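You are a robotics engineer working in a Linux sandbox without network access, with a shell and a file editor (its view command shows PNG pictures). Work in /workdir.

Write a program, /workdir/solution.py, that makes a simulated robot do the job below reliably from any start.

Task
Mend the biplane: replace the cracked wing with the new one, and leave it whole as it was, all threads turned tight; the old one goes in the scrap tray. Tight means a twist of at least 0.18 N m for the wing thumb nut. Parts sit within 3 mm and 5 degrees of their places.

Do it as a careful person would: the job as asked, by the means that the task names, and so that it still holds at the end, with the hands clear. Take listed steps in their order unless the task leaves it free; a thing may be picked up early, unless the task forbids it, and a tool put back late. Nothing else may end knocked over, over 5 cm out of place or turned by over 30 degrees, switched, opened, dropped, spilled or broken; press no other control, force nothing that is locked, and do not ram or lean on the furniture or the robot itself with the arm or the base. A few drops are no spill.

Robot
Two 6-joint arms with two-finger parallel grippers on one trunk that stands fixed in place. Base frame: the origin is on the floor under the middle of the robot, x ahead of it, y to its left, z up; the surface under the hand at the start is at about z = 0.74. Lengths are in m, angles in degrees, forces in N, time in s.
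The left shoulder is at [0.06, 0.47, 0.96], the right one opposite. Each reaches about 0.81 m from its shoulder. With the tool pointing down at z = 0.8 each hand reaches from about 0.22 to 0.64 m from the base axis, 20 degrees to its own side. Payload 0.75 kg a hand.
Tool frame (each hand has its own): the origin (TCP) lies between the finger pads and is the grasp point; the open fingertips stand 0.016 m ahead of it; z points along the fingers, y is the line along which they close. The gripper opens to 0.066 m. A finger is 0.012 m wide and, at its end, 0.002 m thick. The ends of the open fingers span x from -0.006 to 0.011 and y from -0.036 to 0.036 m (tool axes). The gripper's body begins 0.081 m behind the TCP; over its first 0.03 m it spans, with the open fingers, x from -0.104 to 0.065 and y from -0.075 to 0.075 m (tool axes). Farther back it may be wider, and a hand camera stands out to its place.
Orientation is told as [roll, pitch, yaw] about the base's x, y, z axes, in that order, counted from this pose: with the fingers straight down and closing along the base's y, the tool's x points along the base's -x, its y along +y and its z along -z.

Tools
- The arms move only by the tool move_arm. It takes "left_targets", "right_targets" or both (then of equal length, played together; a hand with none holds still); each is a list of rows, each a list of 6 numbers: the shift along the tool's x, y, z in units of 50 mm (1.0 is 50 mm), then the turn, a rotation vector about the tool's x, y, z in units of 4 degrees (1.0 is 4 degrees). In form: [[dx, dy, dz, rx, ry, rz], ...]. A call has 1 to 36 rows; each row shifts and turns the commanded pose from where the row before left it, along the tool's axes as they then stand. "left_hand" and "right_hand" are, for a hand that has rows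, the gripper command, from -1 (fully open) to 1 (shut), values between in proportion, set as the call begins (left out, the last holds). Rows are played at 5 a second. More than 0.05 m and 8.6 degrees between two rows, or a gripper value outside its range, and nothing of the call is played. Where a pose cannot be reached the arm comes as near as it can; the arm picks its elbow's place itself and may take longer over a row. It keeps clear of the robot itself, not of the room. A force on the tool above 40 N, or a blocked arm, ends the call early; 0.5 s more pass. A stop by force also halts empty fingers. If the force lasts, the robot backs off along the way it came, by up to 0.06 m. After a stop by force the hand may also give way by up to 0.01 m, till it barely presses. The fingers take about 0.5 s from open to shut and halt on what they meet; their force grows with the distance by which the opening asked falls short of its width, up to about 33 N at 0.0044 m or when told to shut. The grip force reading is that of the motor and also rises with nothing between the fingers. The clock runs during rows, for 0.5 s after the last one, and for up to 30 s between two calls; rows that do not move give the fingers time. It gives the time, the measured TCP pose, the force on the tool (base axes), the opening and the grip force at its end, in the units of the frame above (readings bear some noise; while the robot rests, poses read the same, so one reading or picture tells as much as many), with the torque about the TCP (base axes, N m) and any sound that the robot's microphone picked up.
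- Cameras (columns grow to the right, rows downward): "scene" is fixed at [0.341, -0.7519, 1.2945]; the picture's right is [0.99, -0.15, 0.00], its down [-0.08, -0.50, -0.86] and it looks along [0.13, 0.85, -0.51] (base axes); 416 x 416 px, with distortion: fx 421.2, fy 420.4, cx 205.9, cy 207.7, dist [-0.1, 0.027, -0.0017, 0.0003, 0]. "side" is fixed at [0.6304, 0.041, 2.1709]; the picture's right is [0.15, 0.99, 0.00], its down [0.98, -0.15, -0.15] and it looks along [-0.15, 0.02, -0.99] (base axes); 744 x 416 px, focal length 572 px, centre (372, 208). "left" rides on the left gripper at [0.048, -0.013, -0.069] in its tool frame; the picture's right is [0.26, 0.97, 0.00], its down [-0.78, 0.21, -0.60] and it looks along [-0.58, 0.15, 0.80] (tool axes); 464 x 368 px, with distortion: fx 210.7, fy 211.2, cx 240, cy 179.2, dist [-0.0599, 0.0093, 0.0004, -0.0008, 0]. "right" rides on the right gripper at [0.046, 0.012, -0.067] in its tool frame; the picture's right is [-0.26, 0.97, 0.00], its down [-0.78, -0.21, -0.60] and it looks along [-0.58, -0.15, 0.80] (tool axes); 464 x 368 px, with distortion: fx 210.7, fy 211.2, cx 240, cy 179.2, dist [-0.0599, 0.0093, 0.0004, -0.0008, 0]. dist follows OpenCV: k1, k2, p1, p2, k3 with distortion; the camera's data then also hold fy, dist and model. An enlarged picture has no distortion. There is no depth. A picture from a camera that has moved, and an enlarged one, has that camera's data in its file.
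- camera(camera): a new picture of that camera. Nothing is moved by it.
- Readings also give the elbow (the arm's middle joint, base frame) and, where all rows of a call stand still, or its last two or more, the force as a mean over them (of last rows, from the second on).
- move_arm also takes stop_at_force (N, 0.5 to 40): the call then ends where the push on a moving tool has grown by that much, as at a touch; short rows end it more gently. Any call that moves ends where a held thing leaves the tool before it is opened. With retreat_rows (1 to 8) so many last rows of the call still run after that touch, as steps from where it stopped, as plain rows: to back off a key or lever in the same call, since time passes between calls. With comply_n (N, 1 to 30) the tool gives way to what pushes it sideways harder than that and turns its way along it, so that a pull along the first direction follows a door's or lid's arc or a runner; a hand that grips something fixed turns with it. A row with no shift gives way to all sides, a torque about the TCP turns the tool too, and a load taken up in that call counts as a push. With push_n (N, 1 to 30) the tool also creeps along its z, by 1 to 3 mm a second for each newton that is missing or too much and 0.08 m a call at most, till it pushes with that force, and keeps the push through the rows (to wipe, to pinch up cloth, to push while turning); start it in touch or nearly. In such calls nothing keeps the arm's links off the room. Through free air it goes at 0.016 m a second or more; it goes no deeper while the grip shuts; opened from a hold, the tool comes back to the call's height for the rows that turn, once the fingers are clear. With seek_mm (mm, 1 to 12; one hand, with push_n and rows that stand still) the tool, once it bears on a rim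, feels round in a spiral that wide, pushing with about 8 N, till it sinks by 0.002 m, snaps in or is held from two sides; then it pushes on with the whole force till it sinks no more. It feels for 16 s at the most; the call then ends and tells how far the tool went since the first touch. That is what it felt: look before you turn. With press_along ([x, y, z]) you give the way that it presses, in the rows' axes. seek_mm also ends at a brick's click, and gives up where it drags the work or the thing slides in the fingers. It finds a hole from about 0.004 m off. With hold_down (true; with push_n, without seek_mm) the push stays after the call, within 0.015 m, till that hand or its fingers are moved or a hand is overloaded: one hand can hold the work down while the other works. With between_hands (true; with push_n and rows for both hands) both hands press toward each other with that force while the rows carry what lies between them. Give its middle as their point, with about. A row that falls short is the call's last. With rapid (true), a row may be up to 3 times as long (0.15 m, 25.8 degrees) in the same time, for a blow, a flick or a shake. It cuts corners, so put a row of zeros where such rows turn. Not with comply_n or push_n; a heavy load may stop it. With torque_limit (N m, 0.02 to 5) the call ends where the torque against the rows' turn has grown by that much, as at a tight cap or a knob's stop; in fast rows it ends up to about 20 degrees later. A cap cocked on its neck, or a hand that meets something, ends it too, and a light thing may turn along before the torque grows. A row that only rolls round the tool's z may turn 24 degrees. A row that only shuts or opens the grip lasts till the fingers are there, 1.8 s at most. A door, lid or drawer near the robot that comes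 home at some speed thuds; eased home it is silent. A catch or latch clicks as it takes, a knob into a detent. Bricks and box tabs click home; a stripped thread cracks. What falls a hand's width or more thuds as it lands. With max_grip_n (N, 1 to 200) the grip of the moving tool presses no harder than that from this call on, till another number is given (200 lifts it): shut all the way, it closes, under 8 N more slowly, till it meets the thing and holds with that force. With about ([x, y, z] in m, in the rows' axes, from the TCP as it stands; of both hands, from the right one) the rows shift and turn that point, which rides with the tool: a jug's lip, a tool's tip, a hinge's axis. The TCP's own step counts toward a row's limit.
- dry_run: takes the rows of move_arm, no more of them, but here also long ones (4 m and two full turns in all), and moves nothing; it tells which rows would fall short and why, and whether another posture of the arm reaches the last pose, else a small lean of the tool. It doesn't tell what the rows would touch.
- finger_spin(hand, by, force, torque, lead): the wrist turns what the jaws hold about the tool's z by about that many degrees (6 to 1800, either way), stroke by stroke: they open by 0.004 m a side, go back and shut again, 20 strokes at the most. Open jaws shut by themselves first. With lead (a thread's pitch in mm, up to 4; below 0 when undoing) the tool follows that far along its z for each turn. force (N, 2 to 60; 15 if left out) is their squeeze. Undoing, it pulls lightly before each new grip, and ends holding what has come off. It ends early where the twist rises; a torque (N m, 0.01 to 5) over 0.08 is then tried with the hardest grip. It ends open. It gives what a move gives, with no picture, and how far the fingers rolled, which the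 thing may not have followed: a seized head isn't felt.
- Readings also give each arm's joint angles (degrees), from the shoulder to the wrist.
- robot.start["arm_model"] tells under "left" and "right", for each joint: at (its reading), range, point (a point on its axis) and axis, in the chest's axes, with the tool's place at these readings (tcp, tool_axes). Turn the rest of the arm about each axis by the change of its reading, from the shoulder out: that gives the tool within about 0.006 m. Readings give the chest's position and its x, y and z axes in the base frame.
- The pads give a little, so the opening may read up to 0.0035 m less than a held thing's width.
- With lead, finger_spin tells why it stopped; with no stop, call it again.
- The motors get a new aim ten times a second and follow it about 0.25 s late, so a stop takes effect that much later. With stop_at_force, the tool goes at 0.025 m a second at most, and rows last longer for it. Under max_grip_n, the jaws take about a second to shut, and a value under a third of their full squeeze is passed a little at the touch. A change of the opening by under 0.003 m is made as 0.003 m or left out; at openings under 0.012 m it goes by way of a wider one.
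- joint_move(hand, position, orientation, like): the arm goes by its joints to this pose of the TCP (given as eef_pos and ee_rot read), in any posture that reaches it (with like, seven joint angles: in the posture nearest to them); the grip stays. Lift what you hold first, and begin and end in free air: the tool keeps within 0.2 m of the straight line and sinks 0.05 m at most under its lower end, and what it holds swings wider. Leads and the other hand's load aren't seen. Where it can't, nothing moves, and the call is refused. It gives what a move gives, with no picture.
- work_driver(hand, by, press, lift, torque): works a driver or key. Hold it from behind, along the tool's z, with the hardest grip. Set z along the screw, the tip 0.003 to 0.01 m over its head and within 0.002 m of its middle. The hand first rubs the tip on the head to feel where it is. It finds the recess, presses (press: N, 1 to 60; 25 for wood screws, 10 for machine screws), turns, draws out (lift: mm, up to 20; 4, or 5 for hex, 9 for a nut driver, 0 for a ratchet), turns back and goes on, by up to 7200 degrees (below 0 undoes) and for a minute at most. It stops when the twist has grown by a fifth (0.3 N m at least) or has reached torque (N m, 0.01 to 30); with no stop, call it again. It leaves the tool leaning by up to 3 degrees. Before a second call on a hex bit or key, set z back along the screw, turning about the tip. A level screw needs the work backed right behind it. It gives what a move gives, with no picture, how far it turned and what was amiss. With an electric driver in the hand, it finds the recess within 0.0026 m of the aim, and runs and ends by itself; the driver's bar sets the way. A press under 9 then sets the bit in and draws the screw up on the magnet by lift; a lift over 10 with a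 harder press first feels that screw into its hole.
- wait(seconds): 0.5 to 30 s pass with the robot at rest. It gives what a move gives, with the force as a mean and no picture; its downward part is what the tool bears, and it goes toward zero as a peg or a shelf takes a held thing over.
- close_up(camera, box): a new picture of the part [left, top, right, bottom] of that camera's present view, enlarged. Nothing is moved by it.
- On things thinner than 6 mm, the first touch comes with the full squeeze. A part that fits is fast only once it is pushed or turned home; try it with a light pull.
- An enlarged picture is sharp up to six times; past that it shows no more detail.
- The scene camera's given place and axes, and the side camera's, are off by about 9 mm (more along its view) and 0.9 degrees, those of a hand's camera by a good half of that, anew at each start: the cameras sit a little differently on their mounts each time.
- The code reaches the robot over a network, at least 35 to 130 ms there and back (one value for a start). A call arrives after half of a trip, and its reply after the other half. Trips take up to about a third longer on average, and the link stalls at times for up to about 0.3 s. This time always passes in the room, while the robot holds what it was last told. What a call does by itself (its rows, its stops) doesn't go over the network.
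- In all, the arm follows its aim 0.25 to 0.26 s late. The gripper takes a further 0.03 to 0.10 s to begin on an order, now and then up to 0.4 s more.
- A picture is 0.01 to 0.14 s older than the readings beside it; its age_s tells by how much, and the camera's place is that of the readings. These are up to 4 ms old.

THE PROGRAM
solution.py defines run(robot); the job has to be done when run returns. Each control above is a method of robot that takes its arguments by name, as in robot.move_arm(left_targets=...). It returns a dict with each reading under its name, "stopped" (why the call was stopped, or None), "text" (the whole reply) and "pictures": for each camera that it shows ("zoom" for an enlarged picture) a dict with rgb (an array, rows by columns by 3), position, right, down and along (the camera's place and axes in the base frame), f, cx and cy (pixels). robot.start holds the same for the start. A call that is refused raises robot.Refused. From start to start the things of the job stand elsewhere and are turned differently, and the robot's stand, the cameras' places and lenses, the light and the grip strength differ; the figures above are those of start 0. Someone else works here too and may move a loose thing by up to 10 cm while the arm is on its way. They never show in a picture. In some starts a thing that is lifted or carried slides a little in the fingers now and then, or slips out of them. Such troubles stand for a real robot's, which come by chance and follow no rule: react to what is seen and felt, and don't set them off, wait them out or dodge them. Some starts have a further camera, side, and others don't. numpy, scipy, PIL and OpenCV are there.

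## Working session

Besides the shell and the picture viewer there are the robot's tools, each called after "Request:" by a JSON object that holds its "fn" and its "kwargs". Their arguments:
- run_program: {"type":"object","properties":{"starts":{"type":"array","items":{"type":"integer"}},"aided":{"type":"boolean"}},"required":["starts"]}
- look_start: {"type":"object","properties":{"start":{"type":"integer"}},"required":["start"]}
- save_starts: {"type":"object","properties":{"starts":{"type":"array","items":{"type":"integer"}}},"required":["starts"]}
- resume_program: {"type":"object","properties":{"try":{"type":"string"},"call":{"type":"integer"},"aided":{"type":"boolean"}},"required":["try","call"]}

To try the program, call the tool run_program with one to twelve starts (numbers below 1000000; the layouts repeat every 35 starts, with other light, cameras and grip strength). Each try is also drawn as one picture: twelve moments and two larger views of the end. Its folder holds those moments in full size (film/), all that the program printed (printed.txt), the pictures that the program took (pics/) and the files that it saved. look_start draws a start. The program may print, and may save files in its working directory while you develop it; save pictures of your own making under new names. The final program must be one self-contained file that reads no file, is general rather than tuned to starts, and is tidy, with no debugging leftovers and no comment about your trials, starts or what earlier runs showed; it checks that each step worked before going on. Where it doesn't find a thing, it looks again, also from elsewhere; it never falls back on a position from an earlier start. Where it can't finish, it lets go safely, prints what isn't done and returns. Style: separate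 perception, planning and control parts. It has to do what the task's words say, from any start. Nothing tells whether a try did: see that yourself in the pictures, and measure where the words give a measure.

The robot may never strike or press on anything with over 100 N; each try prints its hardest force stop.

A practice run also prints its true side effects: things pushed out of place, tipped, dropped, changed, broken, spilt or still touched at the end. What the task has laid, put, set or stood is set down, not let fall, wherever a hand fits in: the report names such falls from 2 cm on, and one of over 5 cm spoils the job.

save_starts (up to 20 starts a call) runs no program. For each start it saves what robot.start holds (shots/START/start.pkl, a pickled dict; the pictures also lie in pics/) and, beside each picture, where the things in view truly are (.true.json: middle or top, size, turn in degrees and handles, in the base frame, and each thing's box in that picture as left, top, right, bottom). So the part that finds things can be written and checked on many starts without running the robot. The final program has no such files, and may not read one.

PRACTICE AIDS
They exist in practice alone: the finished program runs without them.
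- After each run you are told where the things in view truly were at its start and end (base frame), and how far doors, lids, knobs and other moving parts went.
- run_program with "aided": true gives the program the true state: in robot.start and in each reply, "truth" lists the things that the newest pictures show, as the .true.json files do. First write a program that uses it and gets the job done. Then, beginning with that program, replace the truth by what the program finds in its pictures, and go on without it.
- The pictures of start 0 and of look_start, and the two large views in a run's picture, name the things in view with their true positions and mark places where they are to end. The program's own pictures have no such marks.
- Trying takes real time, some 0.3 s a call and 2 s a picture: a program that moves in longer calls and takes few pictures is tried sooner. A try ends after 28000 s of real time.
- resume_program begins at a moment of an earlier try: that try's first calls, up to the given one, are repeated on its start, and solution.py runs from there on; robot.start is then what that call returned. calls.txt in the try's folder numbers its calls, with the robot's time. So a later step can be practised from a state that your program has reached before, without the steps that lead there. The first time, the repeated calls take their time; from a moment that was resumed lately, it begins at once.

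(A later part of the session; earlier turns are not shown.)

```bash
cd /workdir; cat src/a_geometry.py src/b_kit.py
```

```text
from itertools import islice

import cv2
import numpy as np
from scipy.ndimage import map_coordinates
from scipy.spatial import ConvexHull
from scipy.spatial.transform import Rotation

# =============================================================================
# Geometry helpers. Poses are 4x4 matrices, lengths metres, yaws degrees.
# =============================================================================

MM = 0.001
TOOL_DOWN = np.diag([-1.0, 1.0, -1.0])


def pose(rotation=None, position=(0.0, 0.0, 0.0)):
    matrix = np.eye(4)
    matrix[:3, 3] = position
    if rotation is not None:
        matrix[:3, :3] = rotation
    return matrix


def shift(x=0.0, y=0.0, z=0.0):
    return pose(None, (x, y, z))


def turn(axis, degrees):
    return pose(Rotation.from_euler(axis, degrees, degrees=True).as_matrix())


def flat(x, y, z, yaw):
    """A level pose."""
    return shift(x, y, z) @ turn("z", yaw)


def down(x, y, z, yaw, lean=0.0):
    """A pose of the tool that points down, leaning about the line along which the fingers close."""
    return flat(x, y, z, yaw) @ turn("y", lean) @ pose(TOOL_DOWN)


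def inverse(matrix):
    rotation = matrix[:3, :3].T
    return pose(rotation, -rotation @ matrix[:3, 3])


def apply(matrix, points):
    return np.asarray(points, float) @ matrix[:3, :3].T + matrix[:3, 3]


def from_vector(vector):
    """The pose of a shift and a rotation vector."""
    return pose(cv2.Rodrigues(np.array(vector[3:], float))[0], vector[:3])


def to_vector(matrix):
    return np.r_[matrix[:3, 3], Rotation.from_matrix(matrix[:3, :3]).as_rotvec()]


def difference(goal, now):
    """Shift and rotation vector from one pose to another, in base axes."""
    return np.r_[goal[:3, 3] - now[:3, 3], Rotation.from_matrix(goal[:3, :3] @ now[:3, :3].T).as_rotvec()]


def orthonormal(matrix):
    u, _, v = np.linalg.svd(matrix)
    return u @ v


def yaw_of(matrix):
    return bearing(matrix[:2, 0])


def tilt_of(matrix):
    return float(np.degrees(np.arccos(np.clip(abs(matrix[2, 2]), 0.0, 1.0))))


def at_height(matrix, z):
    return shift(z=z - matrix[2, 3]) @ matrix


def bearing(vector):
    return float(np.degrees(np.arctan2(vector[1], vector[0])))


def wrap(degrees, period=360.0):
    return (degrees + period / 2) % period - period / 2


def norm(vector):
    return float(np.linalg.norm(vector))


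# =============================================================================
# The kit: shapes of the things, in millimetres. A part's origin is the middle
# of the hole in its top face, with x along the wings' span and y to the tail.
# =============================================================================

TABLE = 0.74

# Weights of red, green and blue under which an edge shows best.
YELLOW, RED, BLUE = (0.4, 0.4, -0.8), (0.7, -0.9, 0.2), (-0.6, 0.0, 0.6)
SILVER, ORANGE, GREY = (-0.3, 0.0, 1.0), (1.0, -0.5, -0.5), (0.45, 0.35, 0.2)


def segment(a, b, side, colour, step=2.0, trim=0.8):
    """Samples of a straight edge: point, tangent, the side on which the colour is stronger, the colour."""
    a, b = np.array(a, float), np.array(b, float)
    length = norm(b - a)
    tangent = (b - a) / length
    count = max(1, round((length - 2 * trim) / step))
    along = trim + (np.arange(count) + 0.5) / count * (length - 2 * trim)
    side = np.array(side, float) - tangent * (tangent @ side)
    return [np.r_[(a + tangent * d) * MM, tangent, side / norm(side), colour] for d in along]


def arc(radius, z, degrees, outward, colour):
    """Samples of a level circle about the origin."""
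    return [np.r_[radius * c * MM, radius * s * MM, z * MM, -s, c, 0, outward * c, outward * s, 0, colour]
            for c, s in zip(np.cos(np.radians(degrees)), np.sin(np.radians(degrees)))]


def hole_edges(radius, colour, z=0.0):
    return arc(radius, z, np.arange(0, 360, 20), 1, colour)


def rounded(half_x, half_y, radius):
    """The corners of a rounded rectangle, counter-clockwise."""
    corners = []
    for quarter, (a, b) in enumerate(((1, 1), (-1, 1), (-1, -1), (1, -1))):
        for angle in np.radians(90 * quarter + np.array([0, 30, 60, 90])):
            corners.append((a * (half_x - radius) + radius * np.cos(angle), b * (half_y - radius) + radius * np.sin(angle)))
    return np.array(corners)


def block(x, y, z):
    """The corners, in metres, of a box with these three ranges."""
    return np.array([(a, b, c) for a in x for b in y for c in z]) * MM


def outline_edges(outline, colour, step, z=0.0):
    """Samples of each side of a level, counter-clockwise polygon."""
    return [segment((*a, z), (*b, z), (a[1] - b[1], b[0] - a[0], 0), colour, step, 0.4)
            for a, b in zip(outline, np.roll(outline, -1, 0))]


def prism(outline, height):
    return np.array([(x, y, z) for x, y in outline for z in (0, -height)]) * MM


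def spots(points, normal, area):
    """Samples of a surface: the point, the outward normal, and the area that each stands for."""
    return [np.r_[np.array(point) * MM, normal, area * MM ** 2] for point in points]


def face_spots(outline, z, facing, step, hole=3.0):
    """Samples of a level face that looks up (1) or down (-1), with a hole in its middle."""
    xs, ys = (np.arange(-half + half / round(half / step) / 2, half, half / round(half / step)) for half in outline.max(0))
    sides = ConvexHull(outline).equations
    points = [(x, y, z) for x in xs for y in ys if max(sides @ (x, y, 1)) < 0 and np.hypot(x, y) > hole]
    return spots(points, (0, 0, facing), (xs[1] - xs[0]) * (ys[1] - ys[0]))


def wall_spots(outline, top, bottom, step):
    """Samples of the walls of a prism."""
    samples = []
    for a, b in zip(outline, np.roll(outline, -1, 0)):
        length = norm(b - a)
        along, up = ((np.arange(count) + 0.5) / count for count in (int(length / step) + 1, int((top - bottom) / step) + 1))
        points = [(*(a + (b - a) * s), bottom + (top - bottom) * t) for s in along for t in up]
        samples += spots(points, np.r_[b[1] - a[1], a[0] - b[0], 0] / length, length * (top - bottom) / len(points))
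    return samples


class Shape:
    """What a thing looks like: a level patch of its paint, the convex solids that it fills, and its edges.

    The first solid is the painted one. A part also has a `skin`: samples of its painted faces and, with areas
    below zero, of its unpainted marks; `pinches`: the point, direction and width of ways to grip it; and `rests`:
    its directions that may point up when it lies on a level surface.
    """

    skin, pinches, rests, reversible = None, (), (), False

    def __init__(self, paint, patch, solids, samples=(), symmetry=180.0, patch_height=0.0):
        self.paint, self.patch, self.patch_height = paint, patch * MM, patch_height * MM
        self.solids, self.samples, self.symmetry = solids, np.array(samples), symmetry

    def edges(self, eye):
        """The edges that show from this point."""
        return self.samples

    def fine_yaws(self):
        """The turns to try round a good guess; a near-round thing may have any."""
        return np.arange(-15, 15, 3) if self.symmetry < 90 else (0, -1.5, 1.5, -3, 3)


class Wing(Shape):
    """A board with rounded tips, a stripe near each, and fine rib lines that show from close by."""

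    RIBS_SHOW_WITHIN = 0.14

    def __init__(self, half_span, strutted, cracked_at=np.inf):
        edges, ribs = hole_edges(3.3, YELLOW), []
        for a in (1, -1):
            for b in (1, -1):
                edges += segment((0, b * 23, 0), (a * (half_span - 22), b * 23, 0), (0, -b, 0), YELLOW, step=3)
                middle = np.array([a * (half_span - 15), b * 8, 0])
                tip = [middle + 15 * np.array([a * np.cos(t), b * np.sin(t), 0]) for t in np.radians([0, 30, 60])]
                for p, q in zip(tip, tip[1:]):
                    edges += segment(p, q, middle - p, YELLOW)
                for x in (a * 22 + b * 0.55, a * 40 + b * 0.55):
                    ribs += segment((x, -21, 0), (x, 21, 0), (b, 0, 0), YELLOW, step=5)
                if not strutted:
                    edges += segment((a * (62 + b * 3.4), -12.4, 0), (a * (62 + b * 3.4), 12.4, 0), (a * b, 0, 0), YELLOW)
                    edges += segment((a * 58.6, b * 12.4, 0), (a * 65.4, b * 12.4, 0), (0, b, 0), YELLOW)
            edges += segment((a * half_span, -8, 0), (a * half_span, 8, 0), (-a, 0, 0), YELLOW)
            for inset, side in ((22.35, -a), (13.5, a)):
                x = a * (half_span - inset)
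                edges += segment((x, -20.5, 0), (x, 20.5, 0), (side, 0, 0), YELLOW)
        solids = [block((-half_span, half_span), (-23, 23), (-6, 0))]
        skin, self.reversible = [], not strutted
        self.rests = [(0, 0, 1), (0, 0, -1), (0, 36, 8)] if strutted else [(0, 0, 1), (0, 1, 0)]
        for z, facing in ((0, 1), (-6, -1)):
            skin += face_spots(rounded(half_span, 23, 15), z, facing, 5.5)
            skin += spots([(a * (half_span - 18), y, z) for a in (1, -1) for y in range(-15, 16, 6)], (0, 0, facing), -100)
        self.pinches = [((x, 0, -3), (0, 1, 0), 46) for x in (0, 28, -28, 80, -80)]
        self.pinches += [((x, y, -3), (0, 0, 1), 6) for x in (20, -20, 80, -80) for y in (13, -13)]
        for x in (-62, 62) * strutted:
            solids.append(np.vstack([block((x - 3, x + 3), (-15, 15), (-42, -6)), block((x - 3, x + 3), (-12, 12), (-48, -42))]))
            skin += spots([(x, y, z) for y in (-11, 11) for z in (-8, -14, -20)], (0, 0, -1), -120)
            self.pinches += [((x, y, -39), (1, 0, 0), 6) for y in (-9, 0, 9)]
        self.skin = np.array(skin)
        edges, self.ribs = (np.array([sample for sample in samples if sample[0] < cracked_at * MM]) for samples in (edges, ribs))
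        super().__init__("yellow", rounded(half_span, 23, 15), solids, edges, 360.0 if np.isfinite(cracked_at) else 180.0)

    def edges(self, eye):
        return np.vstack([self.samples, self.ribs[np.linalg.norm(self.ribs[:, :3] - eye, axis=1) < self.RIBS_SHOW_WITHIN]])


class Nut(Shape):
    """A twelve-sided knob on a collar."""

    def __init__(self):
        angles = np.radians(np.arange(0, 360, 30))
        knob, collar = (radius * np.c_[np.cos(angles), np.sin(angles)] for radius in (14.05, 7.5))
        edges = sum(outline_edges(knob, YELLOW, 1.6), hole_edges(3.15, YELLOW))
        super().__init__("yellow", knob, [prism(knob, 8), prism(collar, 13)], edges, symmetry=30.0)
        self.from_below = np.array(sum(outline_edges(knob, YELLOW, 1.6, -8), hole_edges(3.15, YELLOW, -13)))
        self.rests = [(0, 0, 1), (0, 0, -1), (*knob[0] + knob[1], 0)]
        skin = face_spots(knob, 0, 1, 2.5) + face_spots(knob, -8, -1, 2.5, hole=7.5) + face_spots(collar, -13, -1, 2.5)
        skin += wall_spots(knob, 0, -8, 3) + wall_spots(collar, -8, -13, 4)
        for z, facing in ((0, 1), (-13, -1)):
            skin += spots([(x, y, z) for x in (-1.2, 1.2) for y in (-1.2, 1.2)], (0, 0, facing), -15)
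        self.skin = np.array(skin)
        self.pinches = [((0, 0, z), (np.cos(angle), np.sin(angle), 0), 28) for angle in angles[:6] + np.radians(15) for z in (-4, -6)]

    def edges(self, eye):
        return self.samples if eye[2] > 0 else self.from_below


class Tray(Shape):
    """A shallow tray with walls that lean outward, known by its silhouette."""

    def __init__(self):
        rim = rounded(135.5, 60.5, 12)
        walls = [block((s * 130, s * 135), (-60, 60), (-22, 0)) for s in (1, -1)]
        walls += [block((-135, 135), (s * 55, s * 60), (-22, 0)) for s in (1, -1)]
        super().__init__("orange", rim, walls)
        self.tops, self.feet = outline_edges(rim, ORANGE, 6, -1), outline_edges(rounded(132, 57, 9), ORANGE, 6, -20)

    def edges(self, eye):
        edges = []
        for top, foot in zip(self.tops, self.feet):
            outward = np.cross(top[0][3:6], top[0][:3] - foot[0][:3])
            edges += foot if (eye - top[0][:3]) @ outward > 0 else top
        return np.array(edges)


class Cabin(Shape):
    """A block with a rounded top edge, known by its silhouette."""

    FILLET = 1.7 * MM

    def __init__(self):
        outline = rounded(12.1, 22.65, 4.1)
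        super().__init__("red", outline, [prism(outline, 36)], hole_edges(3.0, RED, z=-1.6))
        self.tops, self.feet = (outline_edges(outline, RED, 1.5, z) for z in (0, -36))
        self.corners = [segment((*p, 0), (*p, -36), (*-p, 0), RED, 3, 3) for p in outline]
        box = np.array([(12, 22), (-12, 22), (-12, -22), (12, -22)])
        skin = face_spots(box, 0, 1, 3.5) + face_spots(box, -36, -1, 3.5) + wall_spots(box, 0, -36, 4)
        for side in (1, -1):
            skin += spots([(12 * side, y, z) for y in (-14, -6, 6, 14) for z in (-9, -14)], (side, 0, 0), -100)
        self.skin = np.array(skin)
        self.rests = [(0, 0, 1), (0, 0, -1), (1, 0, 0), (0, 1, 0)]
        self.pinches = [((x, 0, z), (0, 1, 0), 45) for x, z in ((0, -18), (0, -9), (0, -27), (6, -18), (-6, -18))]
        self.pinches += [((0, y, z), (1, 0, 0), 24) for y, z in ((0, -18), (0, -9), (0, -27), (12, -18), (-12, -18))]

    def edges(self, eye):
        facing = [(eye - side[0][:3]) @ side[0][6:9] < 0 for side in self.tops]
        tops, others = [], list(self.samples)
        for k, faces_eye in enumerate(facing):
            tops += [] if faces_eye else self.tops[k]
            others += (self.feet[k] if faces_eye else []) + (self.corners[k] if faces_eye != facing[k - 1] else [])
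        tops = np.array(tops)
        outward = np.cross(tops[:, 3:6], eye - tops[:, :3])
        tops[:, :3] += self.FILLET * (tops[:, 6:9] - (0, 0, 1) + outward / np.linalg.norm(outward, axis=1)[:, None])
        return np.vstack([tops, others])


class Fuselage(Shape):
    """The origin is at the foot of the stud, on the floor of the notch that takes the lower wing."""

    def __init__(self):
        tailplane = np.array([(43, 112), (43, 127), (-43, 127), (-43, 112), (-9, 100), (9, 100)])
        solids = [prism(tailplane, 5) + (0, 0, 17.6 * MM),
                  block((-9, 9), (-56, -23.5), (-10, 21.8)), block((-9, 9), (23.5, 98), (-10, 21.8)),
                  block((-9, 9), (105, 132), (10, 50)), block((-3, 3), (-3, 3), (0, 59)),
                  block((-36, 36), (-65, -57), (5, 25)), block((-55, 55), (-51, 100), (-58, -46)),
                  block((-34, 34), (-50, -22), (-46, -14)), block((-9, 9), (-24, 90), (-46, -2))]
        super().__init__("yellow", tailplane, solids, symmetry=360.0, patch_height=17.6)
        self.flanks = {}
        for s in (1, -1):
            x, tops = s * 8.9, ((-50, -26), (26, 92))
            near, far = segment((x, -21, 0), (x, 21, 0), (0, 0, -1), BLUE), []
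            for front, back in tops:
                near += segment((x, front, 21.8), (x, back, 21.8), (s, 0, -1), BLUE)
                far += segment((x, front, 21.8), (x, back, 21.8), (s, 0, 0), GREY, step=4)
            for y in (-23.5, 23.5):
                near += segment((x, y, 3), (x, y, 20), (0, y, 0), BLUE, step=1.5)
            tail = segment((s * 24, 127.2, 17.6), (s * 38, 127.2, 17.6), (0, -1, 0), YELLOW, step=1.5)
            tail += segment((s * 16, 102.7, 17.6), (s * 37, 110.5, 17.6), (0, 1, 0), YELLOW)
            tail += segment((s * 43.5, 113, 17.6), (s * 43.5, 121, 17.6), (-s, 0, 0), YELLOW)
            self.flanks[s] = near, far, tail

    def edges(self, eye):
        edges = []
        for s, (near, far, tail) in self.flanks.items():
            edges += tail + (near if s * eye[0] > 20 * MM else far if s * eye[0] < 9 * MM else [])
        toward, fan = bearing(eye), np.linspace(-75, 75, 9)
        edges += arc(3, 49, toward + fan, -1, SILVER) + arc(3, 57.8, toward + 180 + fan, -1, SILVER)
        for angle in np.radians([toward - 90, toward + 90]):
            rim = 3 * np.array([np.cos(angle), np.sin(angle), 0])
            edges += segment(rim + (0, 0, 49), rim + (0, 0, 57), -rim, SILVER, step=1.0)
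        return np.array(edges)


class Fingers:
    """The fingers at an opening, in the tool's frame."""

    LINES = (((8.52, 2.51, 15.0), (13.19, 12.45, -8.0), (1, 0.3, 0.3), 2.0),
             ((8.0, 0.05, 16.06), (-1.0, -0.1, 15.9), (0, -1, 0.3), 1.0),
             ((-2.47, 0.19, 13.0), (-21.63, 5.55, -40.0), (-0.5, -1, 0.3), 3.0))
    CORNERS = ((8.5, 0, 16), (8.5, 2.5, 16), (-2, 0, 16), (-2, 2.5, 16), (20, 26, -40), (20, 60, -50),
               (-30, 7, -62), (-30, 60, -62), (-22, 5, -40))

    def __init__(self, opening):
        self.samples, self.solids = [], []
        gap = np.array([0, opening / MM / 2, 0])
        for mirror in np.array([(1, 1, 1), (1, -1, 1)]):
            self.solids.append((self.CORNERS + gap) * mirror * MM)
            for a, b, side, step in self.LINES:
                self.samples += segment((a + gap) * mirror, (b + gap) * mirror, side * mirror, GREY, step, 0.5)

    def edges(self, eye):
        return np.array(self.samples)


class Thing:
    """A thing of the job: the height of its origin, and the thing that it is mounted on."""

    def __init__(self, name, shape, level):
        self.name, self.shape, self.level, self.carrier = name, shape, level, None


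class Part(Thing):
    """A thing that goes on the stud, with its top at `seat` above the table and a hole `bore` long.

    With its top at `gate` it enters the notch, the slots or the thread.
    It is held across `width`, with the TCP `aside` from its hole and the fingertips `depth` under its top,
    but no lower than the one of its `floors` that it lies on.
    """

    def __init__(self, name, shape, seat, gate, height, bore, width, aside, depth):
        super().__init__(name, shape, TABLE + seat * MM)
        self.seat, self.gate = self.level, TABLE + gate * MM
        self.height, self.bore, self.width, self.aside, self.depth = np.array([height, bore, width, aside, depth]) * MM
        self.floors = [TABLE]


STUD_TIP, NOTCH_FLOOR, PLANE_MIDDLE = TABLE + 0.117, TABLE + 0.058, np.array([0.0, 0.034, 0.0])
REST_TOP, TRAY_RIM, TRAY_FLOOR = TABLE + 0.014, TABLE + 0.022, TABLE + 0.004


class Kit:
    def __init__(self):
        self.plane = Thing("biplane", Fuselage(), NOTCH_FLOOR)
        self.tray = Thing("scrap tray", Tray(), TRAY_RIM)
        self.old_wing = Part("cracked wing", Wing(100, False, cracked_at=38), 64, 86, 6, 6, 46, 28, 17)
        self.new_wing = Part("new wing", Wing(100, False), 64, 86, 6, 6, 46, 28, 17)
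        self.cabin = Part("cabin", Cabin(), 100, 116, 36, 36, 45, 3, 16.5)
        self.upper_wing = Part("upper wing", Wing(112, True), 106, 112, 48, 6, 46, 28, 17)
        self.nut = Part("thumb nut", Nut(), 119, 125, 13, 13, 28, 0, 15)
        self.parts = [self.old_wing, self.new_wing, self.cabin, self.upper_wing, self.nut]
        self.wings = [self.old_wing, self.new_wing, self.upper_wing]
        self.things = [self.plane, self.tray] + self.parts
        self.new_wing.level = REST_TOP + self.new_wing.height
        self.old_wing.floors.append(TRAY_FLOOR)
        self.new_wing.floors.append(REST_TOP)
        self.nut.floors.append(self.upper_wing.seat + 1.2 * MM)
        for part in (self.old_wing, self.cabin, self.upper_wing, self.nut):
            part.carrier = self.plane

    def mounted(self):
        """The parts on the plane, from the bottom up."""
        return [part for part in self.parts if part.carrier is self.plane]
```

```bash
cd /workdir; cat src/l_scout.py src/m_work.py src/o_scrap.py
```

```text
# =============================================================================
# Control: looking round
# =============================================================================

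LOOKOUT = TABLE + 0.33


class Scout:
    """Takes the hands' cameras to where they show what is looked for."""

    def __init__(self, hands, eyes):
        self.hands, self.eyes, self.world = hands, eyes, eyes.world

    def nearer_hand(self, place):
        return min(self.hands, key=lambda hand: hand.radius(place[:3, 3]))

    def lookout(self, hand, ahead, inward, lean):
        x, y, _ = hand.arm.shoulder
        return down(x + ahead, y - hand.sign * inward, LOOKOUT, 0.0, lean)

    def rest(self, hand):
        goal = self.lookout(hand, 0.24, 0.0, 0.0)
        if norm(hand.miss(goal)[:3]) > 0.03:
            hand.travel(goal, LOOKOUT)

    def clear_for(self, hand):
        for other in self.hands:
            if other is not hand:
                self.rest(other)

    def tour(self, hand):
        """Snapshots of the hand's half of the table."""
        self.clear_for(hand)
        shots = []
        for view in ((0.22, 0.37, 8), (0.25, 0.37, -22), (0.25, 0.0, -22), (0.22, 0.0, 8)):
            hand.travel(self.lookout(hand, *view), LOOKOUT)
            shots.append(Snapshot(hand))
        return shots

    def look_over(self, hand, place, roll=0.0):
        """A snapshot of a place from above; a hand that holds something looks past it."""
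        self.clear_for(hand)
        x, y, z = place[:3, 3]
        height = LOOKOUT if hand.load else np.clip(z + 0.2, TRANSIT + 0.02, LOOKOUT)
        over = down(x, y, height, bearing(hand.outward(place[:3, 3])) + roll)
        hand.travel(over @ hand.aside(0.2 if hand.load else 0.0), height)
        return Snapshot(hand)

    def search(self, thing, shots):
        """Look closely at each place where the snapshots suggest the thing; tells whether it was found."""
        tried = []
        for guess in self.eyes.guesses(shots, thing):
            if len(tried) < 4 and all(norm(guess[:2, 3] - place[:2, 3]) > 0.06 for place in tried):
                tried.append(guess)
                looker = self.nearer_hand(guess)
                if any(self.eyes.locate(self.look_over(looker, guess, roll), thing) for roll in (0.0, 50.0 * looker.sign)):
                    return True
        return False

    def find(self, thing, last_place, hand):
        """Find the plane or the tray anew: round its last place first, then all over the table."""
        if any(self.eyes.locate(self.look_over(hand, last_place, roll), thing) for roll in (0.0, 70.0, -70.0)):
            return
        if not any(self.search(thing, self.tour(looker)) for looker in sorted(self.hands, key=lambda other: other is not hand)):
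            raise Setback(f"the {thing.name} is nowhere to be seen")

    def confirm(self, hand, thing):
        """Measure a thing from above."""
        place = self.world.place(thing)
        if not any(self.eyes.sight_any(self.look_over(hand, place, roll), thing) for roll in (0.0, -40.0 * hand.sign)):
            raise Lost(thing, place)

    def glance(self, hand, thing):
        """Measure what the hand holds, and a thing if enough of it shows; gives the snapshot if it did."""
        shot = Snapshot(hand)
        if hand.load:
            self.eyes.sight_load(shot)
        return shot if self.eyes.sight_any(shot, thing) else None

    def check(self, hand, thing):
        """Measure a thing that has to show from where the hand is."""
        shot = self.glance(hand, thing)
        if not shot:
            raise Lost(thing, self.world.place(thing))
        return shot


# =============================================================================
# Control: handling the parts
# =============================================================================

MOST_PIVOT = 8.0
SIDESTEPS = [turn("z", yaw) @ shift(x=size * MM) @ turn("z", -yaw)
             for size, yaws in ((0.0, (0, 0)), (0.9, (0, 180, 90, 270)), (1.7, (45, 225, 135, 315))) for yaw in yaws]
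TWISTS = [turn("z", yaw) for yaw in (0.0, 0.7, -0.7, 1.5, -1.5, 2.5, -2.5)]


class Handler:
    """Picks parts up, sets them down, and threads them on the stud."""

    def __init__(self, kit, scout, room):
        self.kit, self.scout, self.room = kit, scout, room
        self.eyes, self.world = scout.eyes, scout.world
        self.taken_from, self.misses = {}, {}

    def seats(self, part):
        """The poses that a part may have on the stud."""
        plane, wing = self.world.place(self.kit.plane), self.eyes.top_wing()
        guide = self.world.place(wing) if wing and part is self.kit.upper_wing else plane
        seat = flat(plane[0, 3], plane[1, 3], part.seat, yaw_of(guide) + 180 * (guide[:3, 0] @ plane[:3, 0] < 0))
        keeps_its_way = part in (self.kit.cabin, self.kit.upper_wing)
        return [seat] if keeps_its_way else [seat @ turn("z", yaw) for yaw in turns_of(part.shape)]

    def approach(self, hand, part, hold):
        """Bring the open hand down to a part, measuring on the way; the function `hold` gives the grasp."""
        self.scout.clear_for(hand)
        over = self.world.place(part) @ hold()
        hand.travel(at_height(over, min(TRANSIT, over[2, 3] + 0.12)), TRANSIT)
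        self.scout.check(hand, part)
        hand.travel(shift(z=0.025) @ self.world.place(part) @ hold(), TRANSIT)
        self.scout.check(hand, part)
        goal = self.world.place(part) @ hold()
        hand.ease(goal, step=0.01)
        hand.servo(lambda: goal, MM, twist=1.5, tries=6)

    def pick(self, hand, part, seats=()):
        hold = self.room.choose_grasp(hand, part, seats)
        self.approach(hand, part, lambda: hold)
        place = self.world.place(part)
        hand.grip(part, place)
        hand.load_pose = shift(y=-hand.load_pose[1, 3]) @ hand.load_pose
        self.taken_from[part] = None if part.carrier else place
        carrier, part.carrier = part.carrier, None
        self.world.forget(part)
        if carrier:
            self.world.loosen(carrier, 0.003, 3.0)
        self.lift(hand, TRANSIT if carrier else hand.pose()[2, 3] + 0.02)
        self.eyes.sight_load(Snapshot(hand))

    def lift(self, hand, height):
        hand.ease(hand.within_reach(at_height(hand.pose(), height)), step=0.008)

    def put(self, hand, place, floor, within=None):
        """Set the held part down with its top at this pose, on a floor of this height, maybe `within` a thing."""
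        part = hand.load
        if within:
            relative = inverse(self.world.place(within)) @ place
            hand.travel(shift(z=0.06) @ place @ inverse(hand.load_pose), TRANSIT)
            self.eyes.sight(Snapshot(hand), within)
            place = self.world.place(within) @ relative
        hand.travel(shift(z=0.02) @ place @ inverse(hand.load_pose), TRANSIT)
        self.eyes.sight_load(Snapshot(hand))
        goal = place @ inverse(hand.load_pose)
        goal = shift(z=max(floor - apply(goal, FINGERTIPS)[:, 2].min(), 0.0)) @ goal
        hand.ease(shift(z=-MM) @ goal)
        laid = hand.pose() @ hand.load_pose
        hand.let_go(part.width + 0.014)
        part.level = floor + part.height
        self.world.put(part, laid, 0.003, 3.0)
        hand.move(hand.within_reach(shift(z=0.04) @ hand.pose()))
        hand.set_grip(OPEN)

    def park(self, hand):
        """Set the held part down where it came from, or on a free spot."""
        part, origin = hand.load, self.taken_from.pop(hand.load, None)
        if origin is None:
            self.room.reserve(hand, part, self.world.place(self.kit.plane)[:3, 3])
        spot = self.room.spots[part] if origin is None else origin
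        spots = [spot @ turn("z", yaw) for yaw in turns_of(part.shape)]
        best = self.room.best_tool(hand, [spot @ inverse(hand.load_pose) for spot in spots], but=[part])
        self.put(hand, spots[best], spot[2, 3] - part.height)
        self.room.spots.pop(part, None)
        self.scout.check(hand, part)

    def unload(self, hand):
        """Empty the hand, and take it up clear of the work."""
        if hand.load and not hand.load.carrier:
            if hand.pose()[2, 3] < TRANSIT - 0.01:
                self.lift(hand, TRANSIT)
            self.park(hand)
        elif hand.load or hand.reading("width") < OPEN - 3 * MM:
            hand.press(hand.joints(), 0.0)
            hand.let_go()
        hand.rise(TRANSIT)

    def height_of_load(self, hand):
        return (hand.pose() @ hand.load_pose)[2, 3]

    def line_up(self, hand, which, level, offset):
        """Bring the held part to where a dip takes its top to this level over the stud; tells whether it got there."""
        part = hand.load
        for count in range(5):
            self.scout.glance(hand, self.kit.plane)
            contact = at_height(self.seats(part)[which], level) @ offset @ inverse(hand.load_pose)
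            mouth = apply(hand.load_pose, (0, 0, -part.bore))
            miss = apply(hand.before_dip(contact), mouth) - apply(hand.pose(), mouth)
            if count == 4 or count and norm(miss[:2]) < 0.65 * MM:
                trace("lined up", count, miss * 1000, np.degrees(hand.miss(contact)[3:]))  #DEV
                return norm(miss[:2]) < 1.5 * MM
            hand.servo(lambda: hand.before_dip(contact), 0.4 * MM, rise=1.5 * MM, twist=0.7, point=mouth)

    def dip_past(self, hand, level):
        """Dip till the top of the held part is well under this level; tells whether it got there."""
        part, before = hand.load, hand.load_pose
        depth = level - self.height_of_load(hand)
        for _ in range(3):
            hand.dip(5.5 * MM - depth)
            self.eyes.sight_load(Snapshot(hand))
            last, depth = depth, level - self.height_of_load(hand)
            trace("dip", part.name, round(depth * 1000, 1), "off", apply(inverse(self.seats(part)[0]) @ hand.pose() @ hand.load_pose, (0, 0, -part.bore))[:2] * 1000, "pivot", round(tilt_of(hand.load_pose), 1), hand.reading("ft_force"))  #DEV
            if depth > 3 * MM or depth < last + 0.7 * MM or tilt_of(inverse(before) @ hand.load_pose) > 3.0:
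                break
        return depth > 2.2 * MM

    def sink_past(self, hand, which, level, offsets):
        """Lower the held part past a level at which it may catch, trying these offsets in turn."""
        part, catch = hand.load, (hand.load, level)
        for _ in range(5):
            if tilt_of(hand.load_pose) > MOST_PIVOT and self.taken_from.get(part) is not None and self.misses.get(catch):
                raise Setback(f"the {part.name} has turned in the fingers")
            hand.ease(at_height(self.seats(part)[which], level + HOVER) @ inverse(hand.load_pose))
            if self.line_up(hand, which, level, offsets[self.misses.get(catch, 0) % len(offsets)]):
                probe(hand, part, "hover")  #DEV
                if self.dip_past(hand, level):
                    return
                probe(hand, part, "blocked")  #DEV
                self.misses[catch] = self.misses.get(catch, 0) + 1
                self.world.loosen(self.kit.plane, 0.001, 1.0)
        raise Setback(f"the {part.name} does not go on")

    def thread_on(self, hand):
        """Get the hole of the held part over the stud's tip; tells which of its seats it is to take."""
        part, plane = hand.load, self.kit.plane
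        self.scout.clear_for(hand)
        clear = STUD_TIP + part.height + 0.012
        tools = [at_height(seat, clear) @ inverse(hand.load_pose) for seat in self.seats(part)]
        which = self.room.best_tool(hand, tools, but=self.world.known)
        hand.travel(tools[which] @ hand.aside(0.06), TRANSIT)
        self.scout.check(hand, plane)
        hand.move(at_height(self.seats(part)[which], clear) @ inverse(hand.load_pose))
        self.scout.glance(hand, plane)
        self.sink_past(hand, which, STUD_TIP + part.bore, SIDESTEPS)
        return which

    def settle(self, hand, which):
        """Slide the held part down the stud; tells whether it got to its seat."""
        part = hand.load
        for depth in (2 * MM, 4.5 * MM):
            hand.ease(shift(z=-depth) @ self.seats(part)[which] @ inverse(hand.load_pose), step=0.004)
            self.eyes.sight_load(Snapshot(hand))
            trace("seat", part.name, round((self.height_of_load(hand) - part.seat) * 1000, 1), hand.reading("ft_force"))  #DEV
            if self.height_of_load(hand) < part.seat + 1.5 * MM:
                return True
        return False

    def work_past_gate(self, hand, which):
        """Try the held part at slight turns where it has caught on its way down; tells whether it got to its seat."""
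        part = hand.load
        probe(hand, part, "caught")  #DEV
        if self.height_of_load(hand) < part.gate - 3 * MM:
            return False
        self.world.loosen(self.kit.plane, 0.002, 2.0)
        try:
            self.sink_past(hand, which, part.gate, TWISTS)
        except Dropped:
            raise
        except Setback:
            return False
        return self.settle(hand, which)

    def mount(self, hand):
        """Thread the held part on the stud, and let go of it as far down as it goes."""
        part = hand.load
        which = self.thread_on(hand)
        seated = self.settle(hand, which) or self.work_past_gate(hand, which)
        seat = self.seats(part)[which]
        hand.let_go()
        self.enter_mounted(part, seat)
        hand.move(hand.within_reach(shift(z=0.04) @ hand.pose()))
        if not seated or (self.eyes.rise_of(self.scout.check(hand, part), part) or 0.0) > 4 * MM:
            probe(hand, part, "unseated")  #DEV
            part.carrier = None
            raise Dropped(part, seat, "may not sit on its seat")
        probe(hand, part, "released")  #DEV

    def enter_mounted(self, part, seat):
        relative = inverse(self.world.place(self.kit.plane)) @ seat
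        part.carrier, part.level = self.kit.plane, part.seat
        self.taken_from.pop(part, None)
        self.world.put(part, turn("z", yaw_of(relative)), 0.3 * MM, 2.0)
        self.world.loosen(self.kit.plane, 0.003, 3.0)


# =============================================================================
# Control: passing the cracked wing to the other hand
# =============================================================================

MEETING_POINT = (0.36, 0.0, TABLE + 0.29)


def hand_over(giver, taker, eyes):
    """The giver holds the wing upright between the arms, and the taker grips it from its other face."""
    wing = giver.load
    hold = grasp(wing, 0.0 if giver.load_pose[0, 0] < 0 else 180.0, depth=2 * wing.height)
    giver.travel(down(*MEETING_POINT, 90 * giver.sign, 90) @ inverse(hold) @ inverse(giver.load_pose), LOOKOUT - 0.05)
    eyes.sight_load(Snapshot(giver))
    face = giver.pose() @ giver.load_pose @ shift(z=-wing.height) @ turn("x", 180)
    hold = hold @ shift(x=2 * wing.aside)
    taker.move(face @ hold @ shift(z=-0.11))
    try:
        face = sight_face(taker, eyes, wing, face, grid(0.04, 0.04, (-0.02, 0.02)))
        taker.move(face @ hold @ shift(z=-0.04))
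        face = sight_face(taker, eyes, wing, face, np.zeros((1, 3)))
        taker.ease(face @ hold, step=0.01)
        giver.play([STILL])
        taker.grip(wing, face)
    except Setback:
        taker.move(taker.pose() @ shift(z=-0.07))
        raise
    giver.let_go()
    giver.move(giver.pose() @ shift(z=-0.07))


def sight_face(hand, eyes, wing, face, shifts):
    """The pose of the wing in the other hand, searched for round these shifts of a guess."""
    shot = Snapshot(hand)
    shot.view.screen_off(shot.own_solids())
    for offset in sorted(shifts, key=norm):
        fit = eyes.fit_near(shot, wing.shape, inverse(shot.camera()) @ face @ shift(*offset), 0.024)
        if fit.good:
            trace("handover", fit.matched, round(fit.share, 2), to_vector(inverse(face) @ shot.camera() @ fit.placed) * S6)  #DEV
            return shot.camera() @ fit.placed
    raise Setback(f"the {hand.side} hand does not see the {wing.name}")
```

```bash
cd /workdir; cat src/n_nut.py src/g_fallen.py
```

```text
# =============================================================================
# Control: the thumb nut
# =============================================================================

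PITCH = MM
ROLL_END = 162.0
TURNING_DEPTH = 8 * MM  # keeps the fingertips from rubbing on the wing
LIGHT_PRESS, DRAWING_PRESS, FIRM_PRESS = 6.0, 8.5, 10.5
BINDING, JUST_TIGHT, TIGHT, VERY_TIGHT = 0.14, 0.22, 0.245, 0.33  # N m as read, which takes in some friction of the wrist


class NutWork:
    """Turns the thumb nut stroke by stroke, leaning on it so that the light plane does not turn along."""

    def __init__(self, handler):
        self.handler, self.scout, self.room = handler, handler.scout, handler.room
        self.kit, self.eyes, self.world, self.nut = handler.kit, handler.eyes, handler.world, handler.kit.nut
        self.on_thread = True

    def hold(self, hand, roll, depth):
        """The grasp on the nut that has the wrist at this roll."""
        hold = grasp(self.nut, depth=depth)
        return hold @ turn("z", roll - hand.wrist_roll(self.world.place(self.nut) @ hold))

    def stroke(self, hand, degrees, rate=23.5, **options):
        """Turn the held nut; tells whether it turned all the way."""
        start = hand.wrist_roll()
        complete = hand.roll(degrees, rate, **options)
        self.nut.level = np.clip(self.nut.level - PITCH * (hand.wrist_roll() - start) / 360, self.nut.seat, self.nut.gate)
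        trace("stroke", round(hand.wrist_roll() - start), round(self.nut.level, 4), round(hand.twist(), 3), hand.reading("ft_force"), round(hand.pose()[2, 3], 4))  #DEV
        return complete

    def release(self, hand, width=OPEN):
        hand.press(hand.joints(), 0.0)
        hand.let_go(width)

    def grip(self, hand, roll, depth=TURNING_DEPTH):
        """Take a new grip on the mounted nut, with the wrist at this roll."""
        if hand.load:
            self.release(hand, 0.045)
            hand.roll(roll - hand.wrist_roll())
            self.world.loosen(self.kit.plane, 0.001, 2.0)
            self.scout.check(hand, self.kit.plane)
            goal = self.world.place(self.nut) @ self.hold(hand, roll, depth)
            hand.servo(lambda: goal, MM, rise=1.5 * MM, twist=1.2, tries=8)
        else:
            self.handler.approach(hand, self.nut, lambda: self.hold(hand, roll, depth))
        hand.grip(self.nut, self.world.place(self.nut))

    def undo(self, hand):
        """Unscrew the nut; ends with it in the hand, clear of the stud."""
        nut, stuck = self.nut, True
        for _ in range(16):
            last_stroke = nut.level > nut.gate - 0.5 * PITCH
            self.grip(hand, ROLL_END, nut.depth - MM if last_stroke else TURNING_DEPTH)
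            posture = hand.joints()
            if stuck:
                level = nut.level
                hand.press(posture, FIRM_PRESS)
                self.stroke(hand, -20.0, rate=3.0)
                stuck = hand.twist() < -BINDING
                if stuck:
                    nut.level = level
                    continue
            if nut.level < nut.gate or self.on_thread:
                hand.press(posture, LIGHT_PRESS)
                self.stroke(hand, -ROLL_END - hand.wrist_roll(), torque_limit=0.15)
            if last_stroke and self.comes_off(hand):
                return
        raise Setback("the thumb nut does not come off")

    def comes_off(self, hand):
        """Lift the nut; if the plane comes along, set it down again."""
        nut = self.nut
        hand.press(hand.joints(), 0.0)
        start = hand.pose()
        hand.load_pose = inverse(start) @ self.world.place(nut)
        nut.carrier, self.on_thread = None, False
        self.world.forget(nut)
        hand.ease(shift(z=0.016) @ start, step=0.004)
        self.world.loosen(self.kit.plane, 0.002, 3.0)
        rise = self.eyes.rise_of(Snapshot(hand), self.kit.upper_wing)
        if rise is not None and abs(rise) < 5 * MM:
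            return True
        nut.carrier, self.on_thread = self.kit.plane, True
        self.world.known.append(nut)
        hand.ease(start, step=0.004)
        return False

    def carry_plane(self, hand, target):
        """Lift the plane a little by its tight nut, and set it down at this pose."""
        plane, start = self.kit.plane, self.world.place(self.nut)
        ends = start, target @ inverse(self.world.place(plane)) @ start
        outward = bearing(hand.outward(start[:3, 3])) - yaw_of(start)
        holds = [grasp(self.nut, outward, lean) for lean in range(0, -36, -5)]
        holds = [hold for hold in holds if all(hand.reaches(shift(z=0.03) @ end @ hold, margin=2.0) for end in ends)]
        if not holds:
            raise Setback("the plane is out of reach")
        self.handler.approach(hand, self.nut, lambda: holds[0])
        hand.grip(self.nut, self.world.place(self.nut))
        goal = target @ inverse(self.world.place(plane)) @ hand.pose()
        hand.move(shift(z=0.01) @ hand.pose(), step=0.004)
        hand.move(shift(z=0.01) @ goal, step=0.005)
        hand.ease(goal, step=0.003)
        hand.let_go()
        self.world.put(plane, target, 0.005, 5.0)
        hand.move(hand.within_reach(shift(z=0.03) @ hand.pose()))
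        if not self.eyes.sight_plane(Snapshot(hand)):
            self.scout.find(plane, target, hand)

    def start_thread(self, hand):
        which = self.handler.thread_on(hand)
        self.handler.enter_mounted(self.nut, self.handler.seats(self.nut)[which])
        self.nut.level = self.nut.gate

    def run_down(self, hand):
        """Turn the held nut as far as the wrist rolls; tells whether it met its seat."""
        near_seat = self.nut.level < self.nut.seat + 1.3 * PITCH
        hand.press(hand.joints(), FIRM_PRESS)
        return not self.stroke(hand, ROLL_END - hand.wrist_roll(), 5.0 if near_seat else 23.5, torque_limit=0.12)

    def rubs(self, hand):
        """Whether the fingertips have slid down to the wing, where their friction would pass for the nut's."""
        return hand.pose()[2, 3] - FINGERTIP < self.kit.upper_wing.seat + MM

    def draw_up(self, hand, force):
        """Turn on by small steps; gives the most twist that the nut took over three steps in a row."""
        hand.press(hand.joints(), force)
        twists, most = [], 0.0
        while most < VERY_TIGHT and len(twists) < 24 and sum(twist > BINDING for twist in twists) < 12:
            hand.roll(3.0)
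            if self.rubs(hand) or hand.reading("width") < self.nut.width - 2.5 * MM:
                break
            twists.append(hand.twist())
            most = max(most, sum(twists[-3:]) / 3)
        trace("draw up", force, round(most, 3), np.array(twists), hand.reading("ft_force"), hand.reading("finger_force"), hand.reading("width"), round(hand.pose()[2, 3], 4))  #DEV
        return most

    def tighten(self, hand):
        """Run the nut down, and draw it up till it takes the full twist also with a new grip."""
        plane, force, draws, heading = self.kit.plane, DRAWING_PRESS, [], None
        for stroke in range(16):
            if stroke or not hand.load:
                self.grip(hand, -ROLL_END)
            if draws and abs(wrap(yaw_of(self.world.place(plane)) - heading)) > 4.0:
                force += 3.0
            if not draws and not self.run_down(hand):
                continue
            if hand.wrist_roll() > ROLL_END - 75:
                self.grip(hand, 0.0)
            heading = yaw_of(self.world.place(plane))
            most = self.draw_up(hand, force)
            self.world.loosen(plane, 0.001, 8.0)
            if most > BINDING:
                draws.append(most)
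            if most > JUST_TIGHT and self.nut.level > self.nut.seat + 2 * PITCH:
                self.undo(hand)
                raise Setback("the thumb nut bound before its seat")
            if len(draws) > 1 and max(draws) >= (TIGHT if len(draws) < 4 else JUST_TIGHT):
                self.release(hand)
                self.nut.level = self.nut.seat
                hand.move(hand.within_reach(shift(z=0.04) @ hand.pose()))
                return
            if len(draws) == 5:
                break
        raise Setback("the thumb nut does not come tight")


# =============================================================================
# Perception: a part that may lie any way up, by its paint in several snapshots
# =============================================================================

RESTING = Rotation.create_group("O").as_matrix()
HALO, REST_BONUS = 1.4, 0.08


def paint_evidence(shot, part, world):
    """For each pixel: 1 for the part's paint that no known thing accounts for, -1 for no such paint, 0 if in doubt."""
    view, labels = shot.view, classify(shot.view, darkest=0.25)
    hue, saturation, light = tones(view)
    is_brass = isinstance(part.shape, Nut)
    glaring = (part.shape.paint == "yellow") & (hue > 0.38) & (saturation > -0.12) & (light > 1.1)
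    shaded = is_brass & (saturation > 0.25) & (hue > -0.03) & (light > 0.48)
    painted = glaring | (labels == PAINTS[part.shape.paint])
    solids = {thing: [apply(world.seen_in(shot, thing), solid) for solid in thing.shape.solids] for thing in world.known}
    alike = view.covered_by([solids[thing][0] for thing in solids if thing.shape.paint == part.shape.paint])
    evidence = np.where(painted, ~alike, np.where(shaded, 0.45, -1.0) * ~view.covered_by(sum(solids.values(), [])))
    if is_brass and (alike & painted).sum() > 200:
        brassy = saturation - hue > np.median((saturation - hue)[alike & painted]) + 0.06
        evidence[alike & painted] = np.where(morph(brassy & painted, cv2.MORPH_OPEN, 3), 1.0, -0.3)[alike & painted]
    paper = morph(morph(labels == PALE, cv2.MORPH_OPEN, 3), cv2.MORPH_CLOSE, 0.15 * view.focal[0])
    evidence[paper & painted | view.covered_by(shot.own_solids())] = 0.0
    return np.pad(cv2.GaussianBlur(evidence.astype(np.float32), (0, 0), 0.7)[1:-1, 1:-1], 1)


class Traces:
    """The traces of a part in some snapshots, and the search for the pose that they bear out."""

    def __init__(self, part, world, shots=()):
        self.part, self.world, self.skin, self.views = part, world, part.shape.skin, []
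        self.random, self.corners = np.random.default_rng(0), np.vstack(part.shape.solids)
        self.rests = np.array([Rotation.align_vectors([(0, 0, 1)], [up])[0].as_matrix() for up in part.shape.rests])
        paint = self.skin[self.skin[:, 6] > 0]
        self.middle = np.average(paint[:, :3], 0, paint[:, 6])
        spread = np.var(paint[:, :3], 0)
        self.radii = np.sqrt(spread.sum() - spread)
        for shot in shots:
            self.add(shot)

    def add(self, shot, weight=1.0):
        self.views.append((shot.view, shot.camera(), paint_evidence(shot, self.part, self.world), weight))

    def sample(self, poses, views, skin, scale=1.0):
        """For each pose and each sample of the skin in each view: the area that it takes up, and the evidence there."""
        areas, values = [], []
        for view, camera, evidence, weight in views:
            placed = (inverse(camera) @ poses).astype(np.float32)
            turned = placed[:, :3, :3].swapaxes(1, 2)
            points = (self.middle + scale * (skin[:, :3] - self.middle)).astype(np.float32) @ turned + placed[:, None, :3, 3]
            facing = np.maximum(-((skin[:, 3:6].astype(np.float32) @ turned) * points).sum(-1), 0.0)
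            areas.append(weight * scale ** 2 * skin[:, 6] * facing / np.linalg.norm(points, axis=-1))
            values.append(evidence[view.indices(view.project(points))])
        return np.hstack(areas), np.hstack(values)

    def scores(self, poses, views, stride=1):
        """The paint that each pose covers, less the bare ground that it covers and the paint just round it."""
        paint = self.skin[self.skin[:, 6] > 0][::stride]
        areas, values = self.sample(poses, views, self.skin[::stride])
        halo_areas, halo_values = self.sample(poses, views, paint[::2], HALO)
        beyond = 2 * (halo_areas * np.maximum(halo_values, 0)).sum(1) - (np.maximum(areas, 0) * np.maximum(values, 0)).sum(1)
        gaps = self.gaps(poses)
        oddness = np.clip((abs(gaps) - 3 * MM) / 0.02, 0.0, np.where(gaps > 0, 0.04, np.inf))
        return stride * ((areas * values).sum(1) - 0.7 * beyond - abs(areas).sum(1) * oddness)

    def gaps(self, poses):
        """How far the part is above the table at each pose."""
        return (poses[:, 2, :3] @ self.corners.T).min(1) + poses[:, 2, 3] - TABLE

    def on_floor(self, place):
        """The pose, set exactly on the table if it is about there."""
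        gap = self.gaps(place[None])[0]
        return shift(z=-gap) @ place if gap < 3 * MM else place

    def at_rest(self, poses):
        """Whether the part is tilted as on a level surface at each pose."""
        return (poses[:, 2, :3] @ self.rests[:, 2].T).max(1) > 1 - 1e-9

    def votes(self, poses):
        """The scores of poses when each view may shift them a little, as the views' errors differ."""
        return sum(self.climb(poses, [view], [0.8 * MM] * 4, budget=24 * len(poses))[1] for view in self.views)

    def match(self, place):
        """How much of the part's outline is borne out at a pose, from 0 to 1."""
        areas, values = self.sample(place[None], self.views, self.skin[self.skin[:, 6] > 0])
        return self.votes(place[None])[0] / ((areas * (0.3 + 0.7 * abs(values))).sum() + 1e-9)

    def seeds(self, count):
        """Poses, level or not, that put some point of the part on some patch of its paint."""
        points = []
        for view, camera, evidence, _ in self.views:
            _, patches, sizes, _ = cv2.connectedComponentsWithStats(morph(evidence > 0.5, cv2.MORPH_OPEN, 2).astype(np.uint8))
            rays = view.rays()[patches > 0] @ camera[:3, :3].T
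            if len(rays):
                chances = sizes[patches[patches > 0], cv2.CC_STAT_AREA] ** -0.5
                rays = self.random.choice(rays, count // len(self.views), p=chances / chances.sum())
                drops = camera[2, 3] - TABLE - 0.14 * self.random.random(len(rays)) ** 2
                points += list((camera[:3, 3] - rays * (drops / np.minimum(rays[:, 2], -0.05))[:, None])[rays[:, 2] < -0.35])
        count = len(points)
        yaws = Rotation.from_rotvec(np.outer(self.random.uniform(-np.pi, np.pi, count), (0, 0, 1)))
        slants = Rotation.from_rotvec(self.random.normal(size=(count, 3)) * self.random.choice([0.0, 0.3], (count, 1)))
        poses = np.tile(np.eye(4), (count, 1, 1))
        poses[:, :3, :3] = (slants * yaws).as_matrix() @ self.random.choice(RESTING, count)
        anchors = (self.middle + self.random.choice(self.skin[:, :3], count)) / 2
        poses[:, :3, 3] = np.array(points) - np.einsum("nij,nj->ni", poses[:, :3, :3], anchors)
        return poses

    def climb(self, poses, views, steps, stride=1, budget=300, keep_rest=True):
        """Better the poses by chance steps of these sizes; gives each one's last pose and score."""
        poses, scores = poses.copy(), self.scores(poses, views, stride)
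        tries = max(budget // len(poses), 4)
        ups, level = poses[:, 2, :3].repeat(tries, 0), self.at_rest(poses).repeat(tries) & keep_rest
        for step in steps:
            moves = self.random.normal(size=(len(poses) * tries, 6)) * step * (self.random.random((len(poses) * tries, 6)) < 0.6)
            motions = np.tile(np.eye(4), (len(moves), 1, 1))
            turns = np.where(level[:, None], ups * moves[:, 5:] / (abs(ups) @ self.radii)[:, None], moves[:, 3:] / self.radii)
            motions[:, :3, :3] = Rotation.from_rotvec(turns).as_matrix()
            motions[:, :3, 3] = moves[:, :3] + self.middle - motions[:, :3, :3] @ self.middle
            trials = (poses.repeat(tries, 0) @ motions).reshape(len(poses), tries, 4, 4)
            results = self.scores(trials.reshape(-1, 4, 4), views, stride).reshape(len(poses), tries)
            better = results.max(1) > scores
            poses[better], scores[better] = trials[better, results.argmax(1)[better]], results.max(1)[better]
        return poses, scores

    def guesses(self):
        """The likeliest poses of the part, each at another place."""
        if not any((evidence > 0.5).sum() > 20 for _, _, evidence, _ in self.views):
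            return []
        poses = self.seeds(8000)
        scores, size = self.scores(poses, self.views, 5), self.radii.max()
        for count, steps in ((150, [0.3 * size] * 5), (40, [0.15 * size] * 6), (12, np.geomspace(0.1 * size, MM, 10))):
            poses, scores = self.climb(poses[np.argsort(-scores)[:count]], self.views, steps, 3, keep_rest=False)
        found = []
        for place in poses[np.argsort(-scores)]:
            if all(norm(apply(place, self.middle) - apply(other, self.middle)) > 0.05 for other in found):
                found.append(place)
        return found

    def turned(self, place, rotations):
        return np.array([place @ shift(*self.middle) @ pose(rotation) @ shift(*-self.middle) for rotation in rotations])

    def polish(self, place):
        """The best pose close to this one."""
        poses, scores = self.climb(np.array([place] * 3), self.views, np.geomspace(2 * MM, 0.3 * MM, 10), budget=120)
        return poses[np.argmax(scores)]

    def laid_down(self, place, rest):
        """The best pose near a guess at which the part rests this way up: on the table, or at the guess's height."""
        poses = np.array([turn("z", yaw) @ pose(rest) @ shift(*-self.middle) for yaw in np.arange(0, 360, 10).repeat(2)])
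        poses[:, :3, 3] += apply(place, self.middle)
        poses[::2, 2, 3] -= self.gaps(poses[::2])
        size = self.radii.max()
        poses, scores = self.climb(poses, self.views, [0.15 * size] * 3, 3)
        poses, scores = self.climb(poses[np.argsort(-scores)[:6]], self.views, np.geomspace(0.15 * size, MM, 8), 2, 150)
        return self.polish(poses[np.argmax(scores)])

    def edge_share(self, place):
        """The share of the part's edges that show where this pose has them, give or take each view's error."""
        shares = []
        for view, camera, _, _ in self.views:
            view.screens = []
            guess = search_edges(view, self.part.shape, inverse(camera) @ place, grid(4 * MM, MM), self.part.shape.fine_yaws(), MM)
            shares.append(fit_edges(view, self.part.shape, guess, FREE_SPREAD, reaches=(6, 4, 2.5, 2, 2)).share)
        return np.mean(shares)

    def refine(self, place):
        """The best pose near a guess, whichever way up."""
        steps = np.geomspace(0.2 * self.radii.max(), MM, 10)
        poses, scores = self.climb(self.turned(place, RESTING), self.views, steps, 3, keep_rest=False)
        leaning = [self.polish(option) for option in self.turned(self.polish(poses[np.argmax(scores)]), [np.eye(3), TOOL_DOWN])]
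        poses = np.array([self.laid_down(leaning[0], rest) for rest in self.rests] + leaning)
        votes = self.votes(poses)
        votes = votes / abs(votes).max() + REST_BONUS * self.at_rest(poses)
        if isinstance(self.part.shape, Nut):
            faces = np.array([self.edge_share(option) for option in poses[:2]])
            votes[:2] = votes[:2].max() + faces - faces.max()
            trace("faces", np.array(faces))  #DEV
        trace("refine", self.part.name, votes, self.gaps(poses) * 1000)  #DEV
        best = self.on_floor(poses[np.argmax(votes)])
        return self.turned(best, [TOOL_DOWN])[0] if self.part.shape.reversible and best[2, 2] < -1e-6 else best
```

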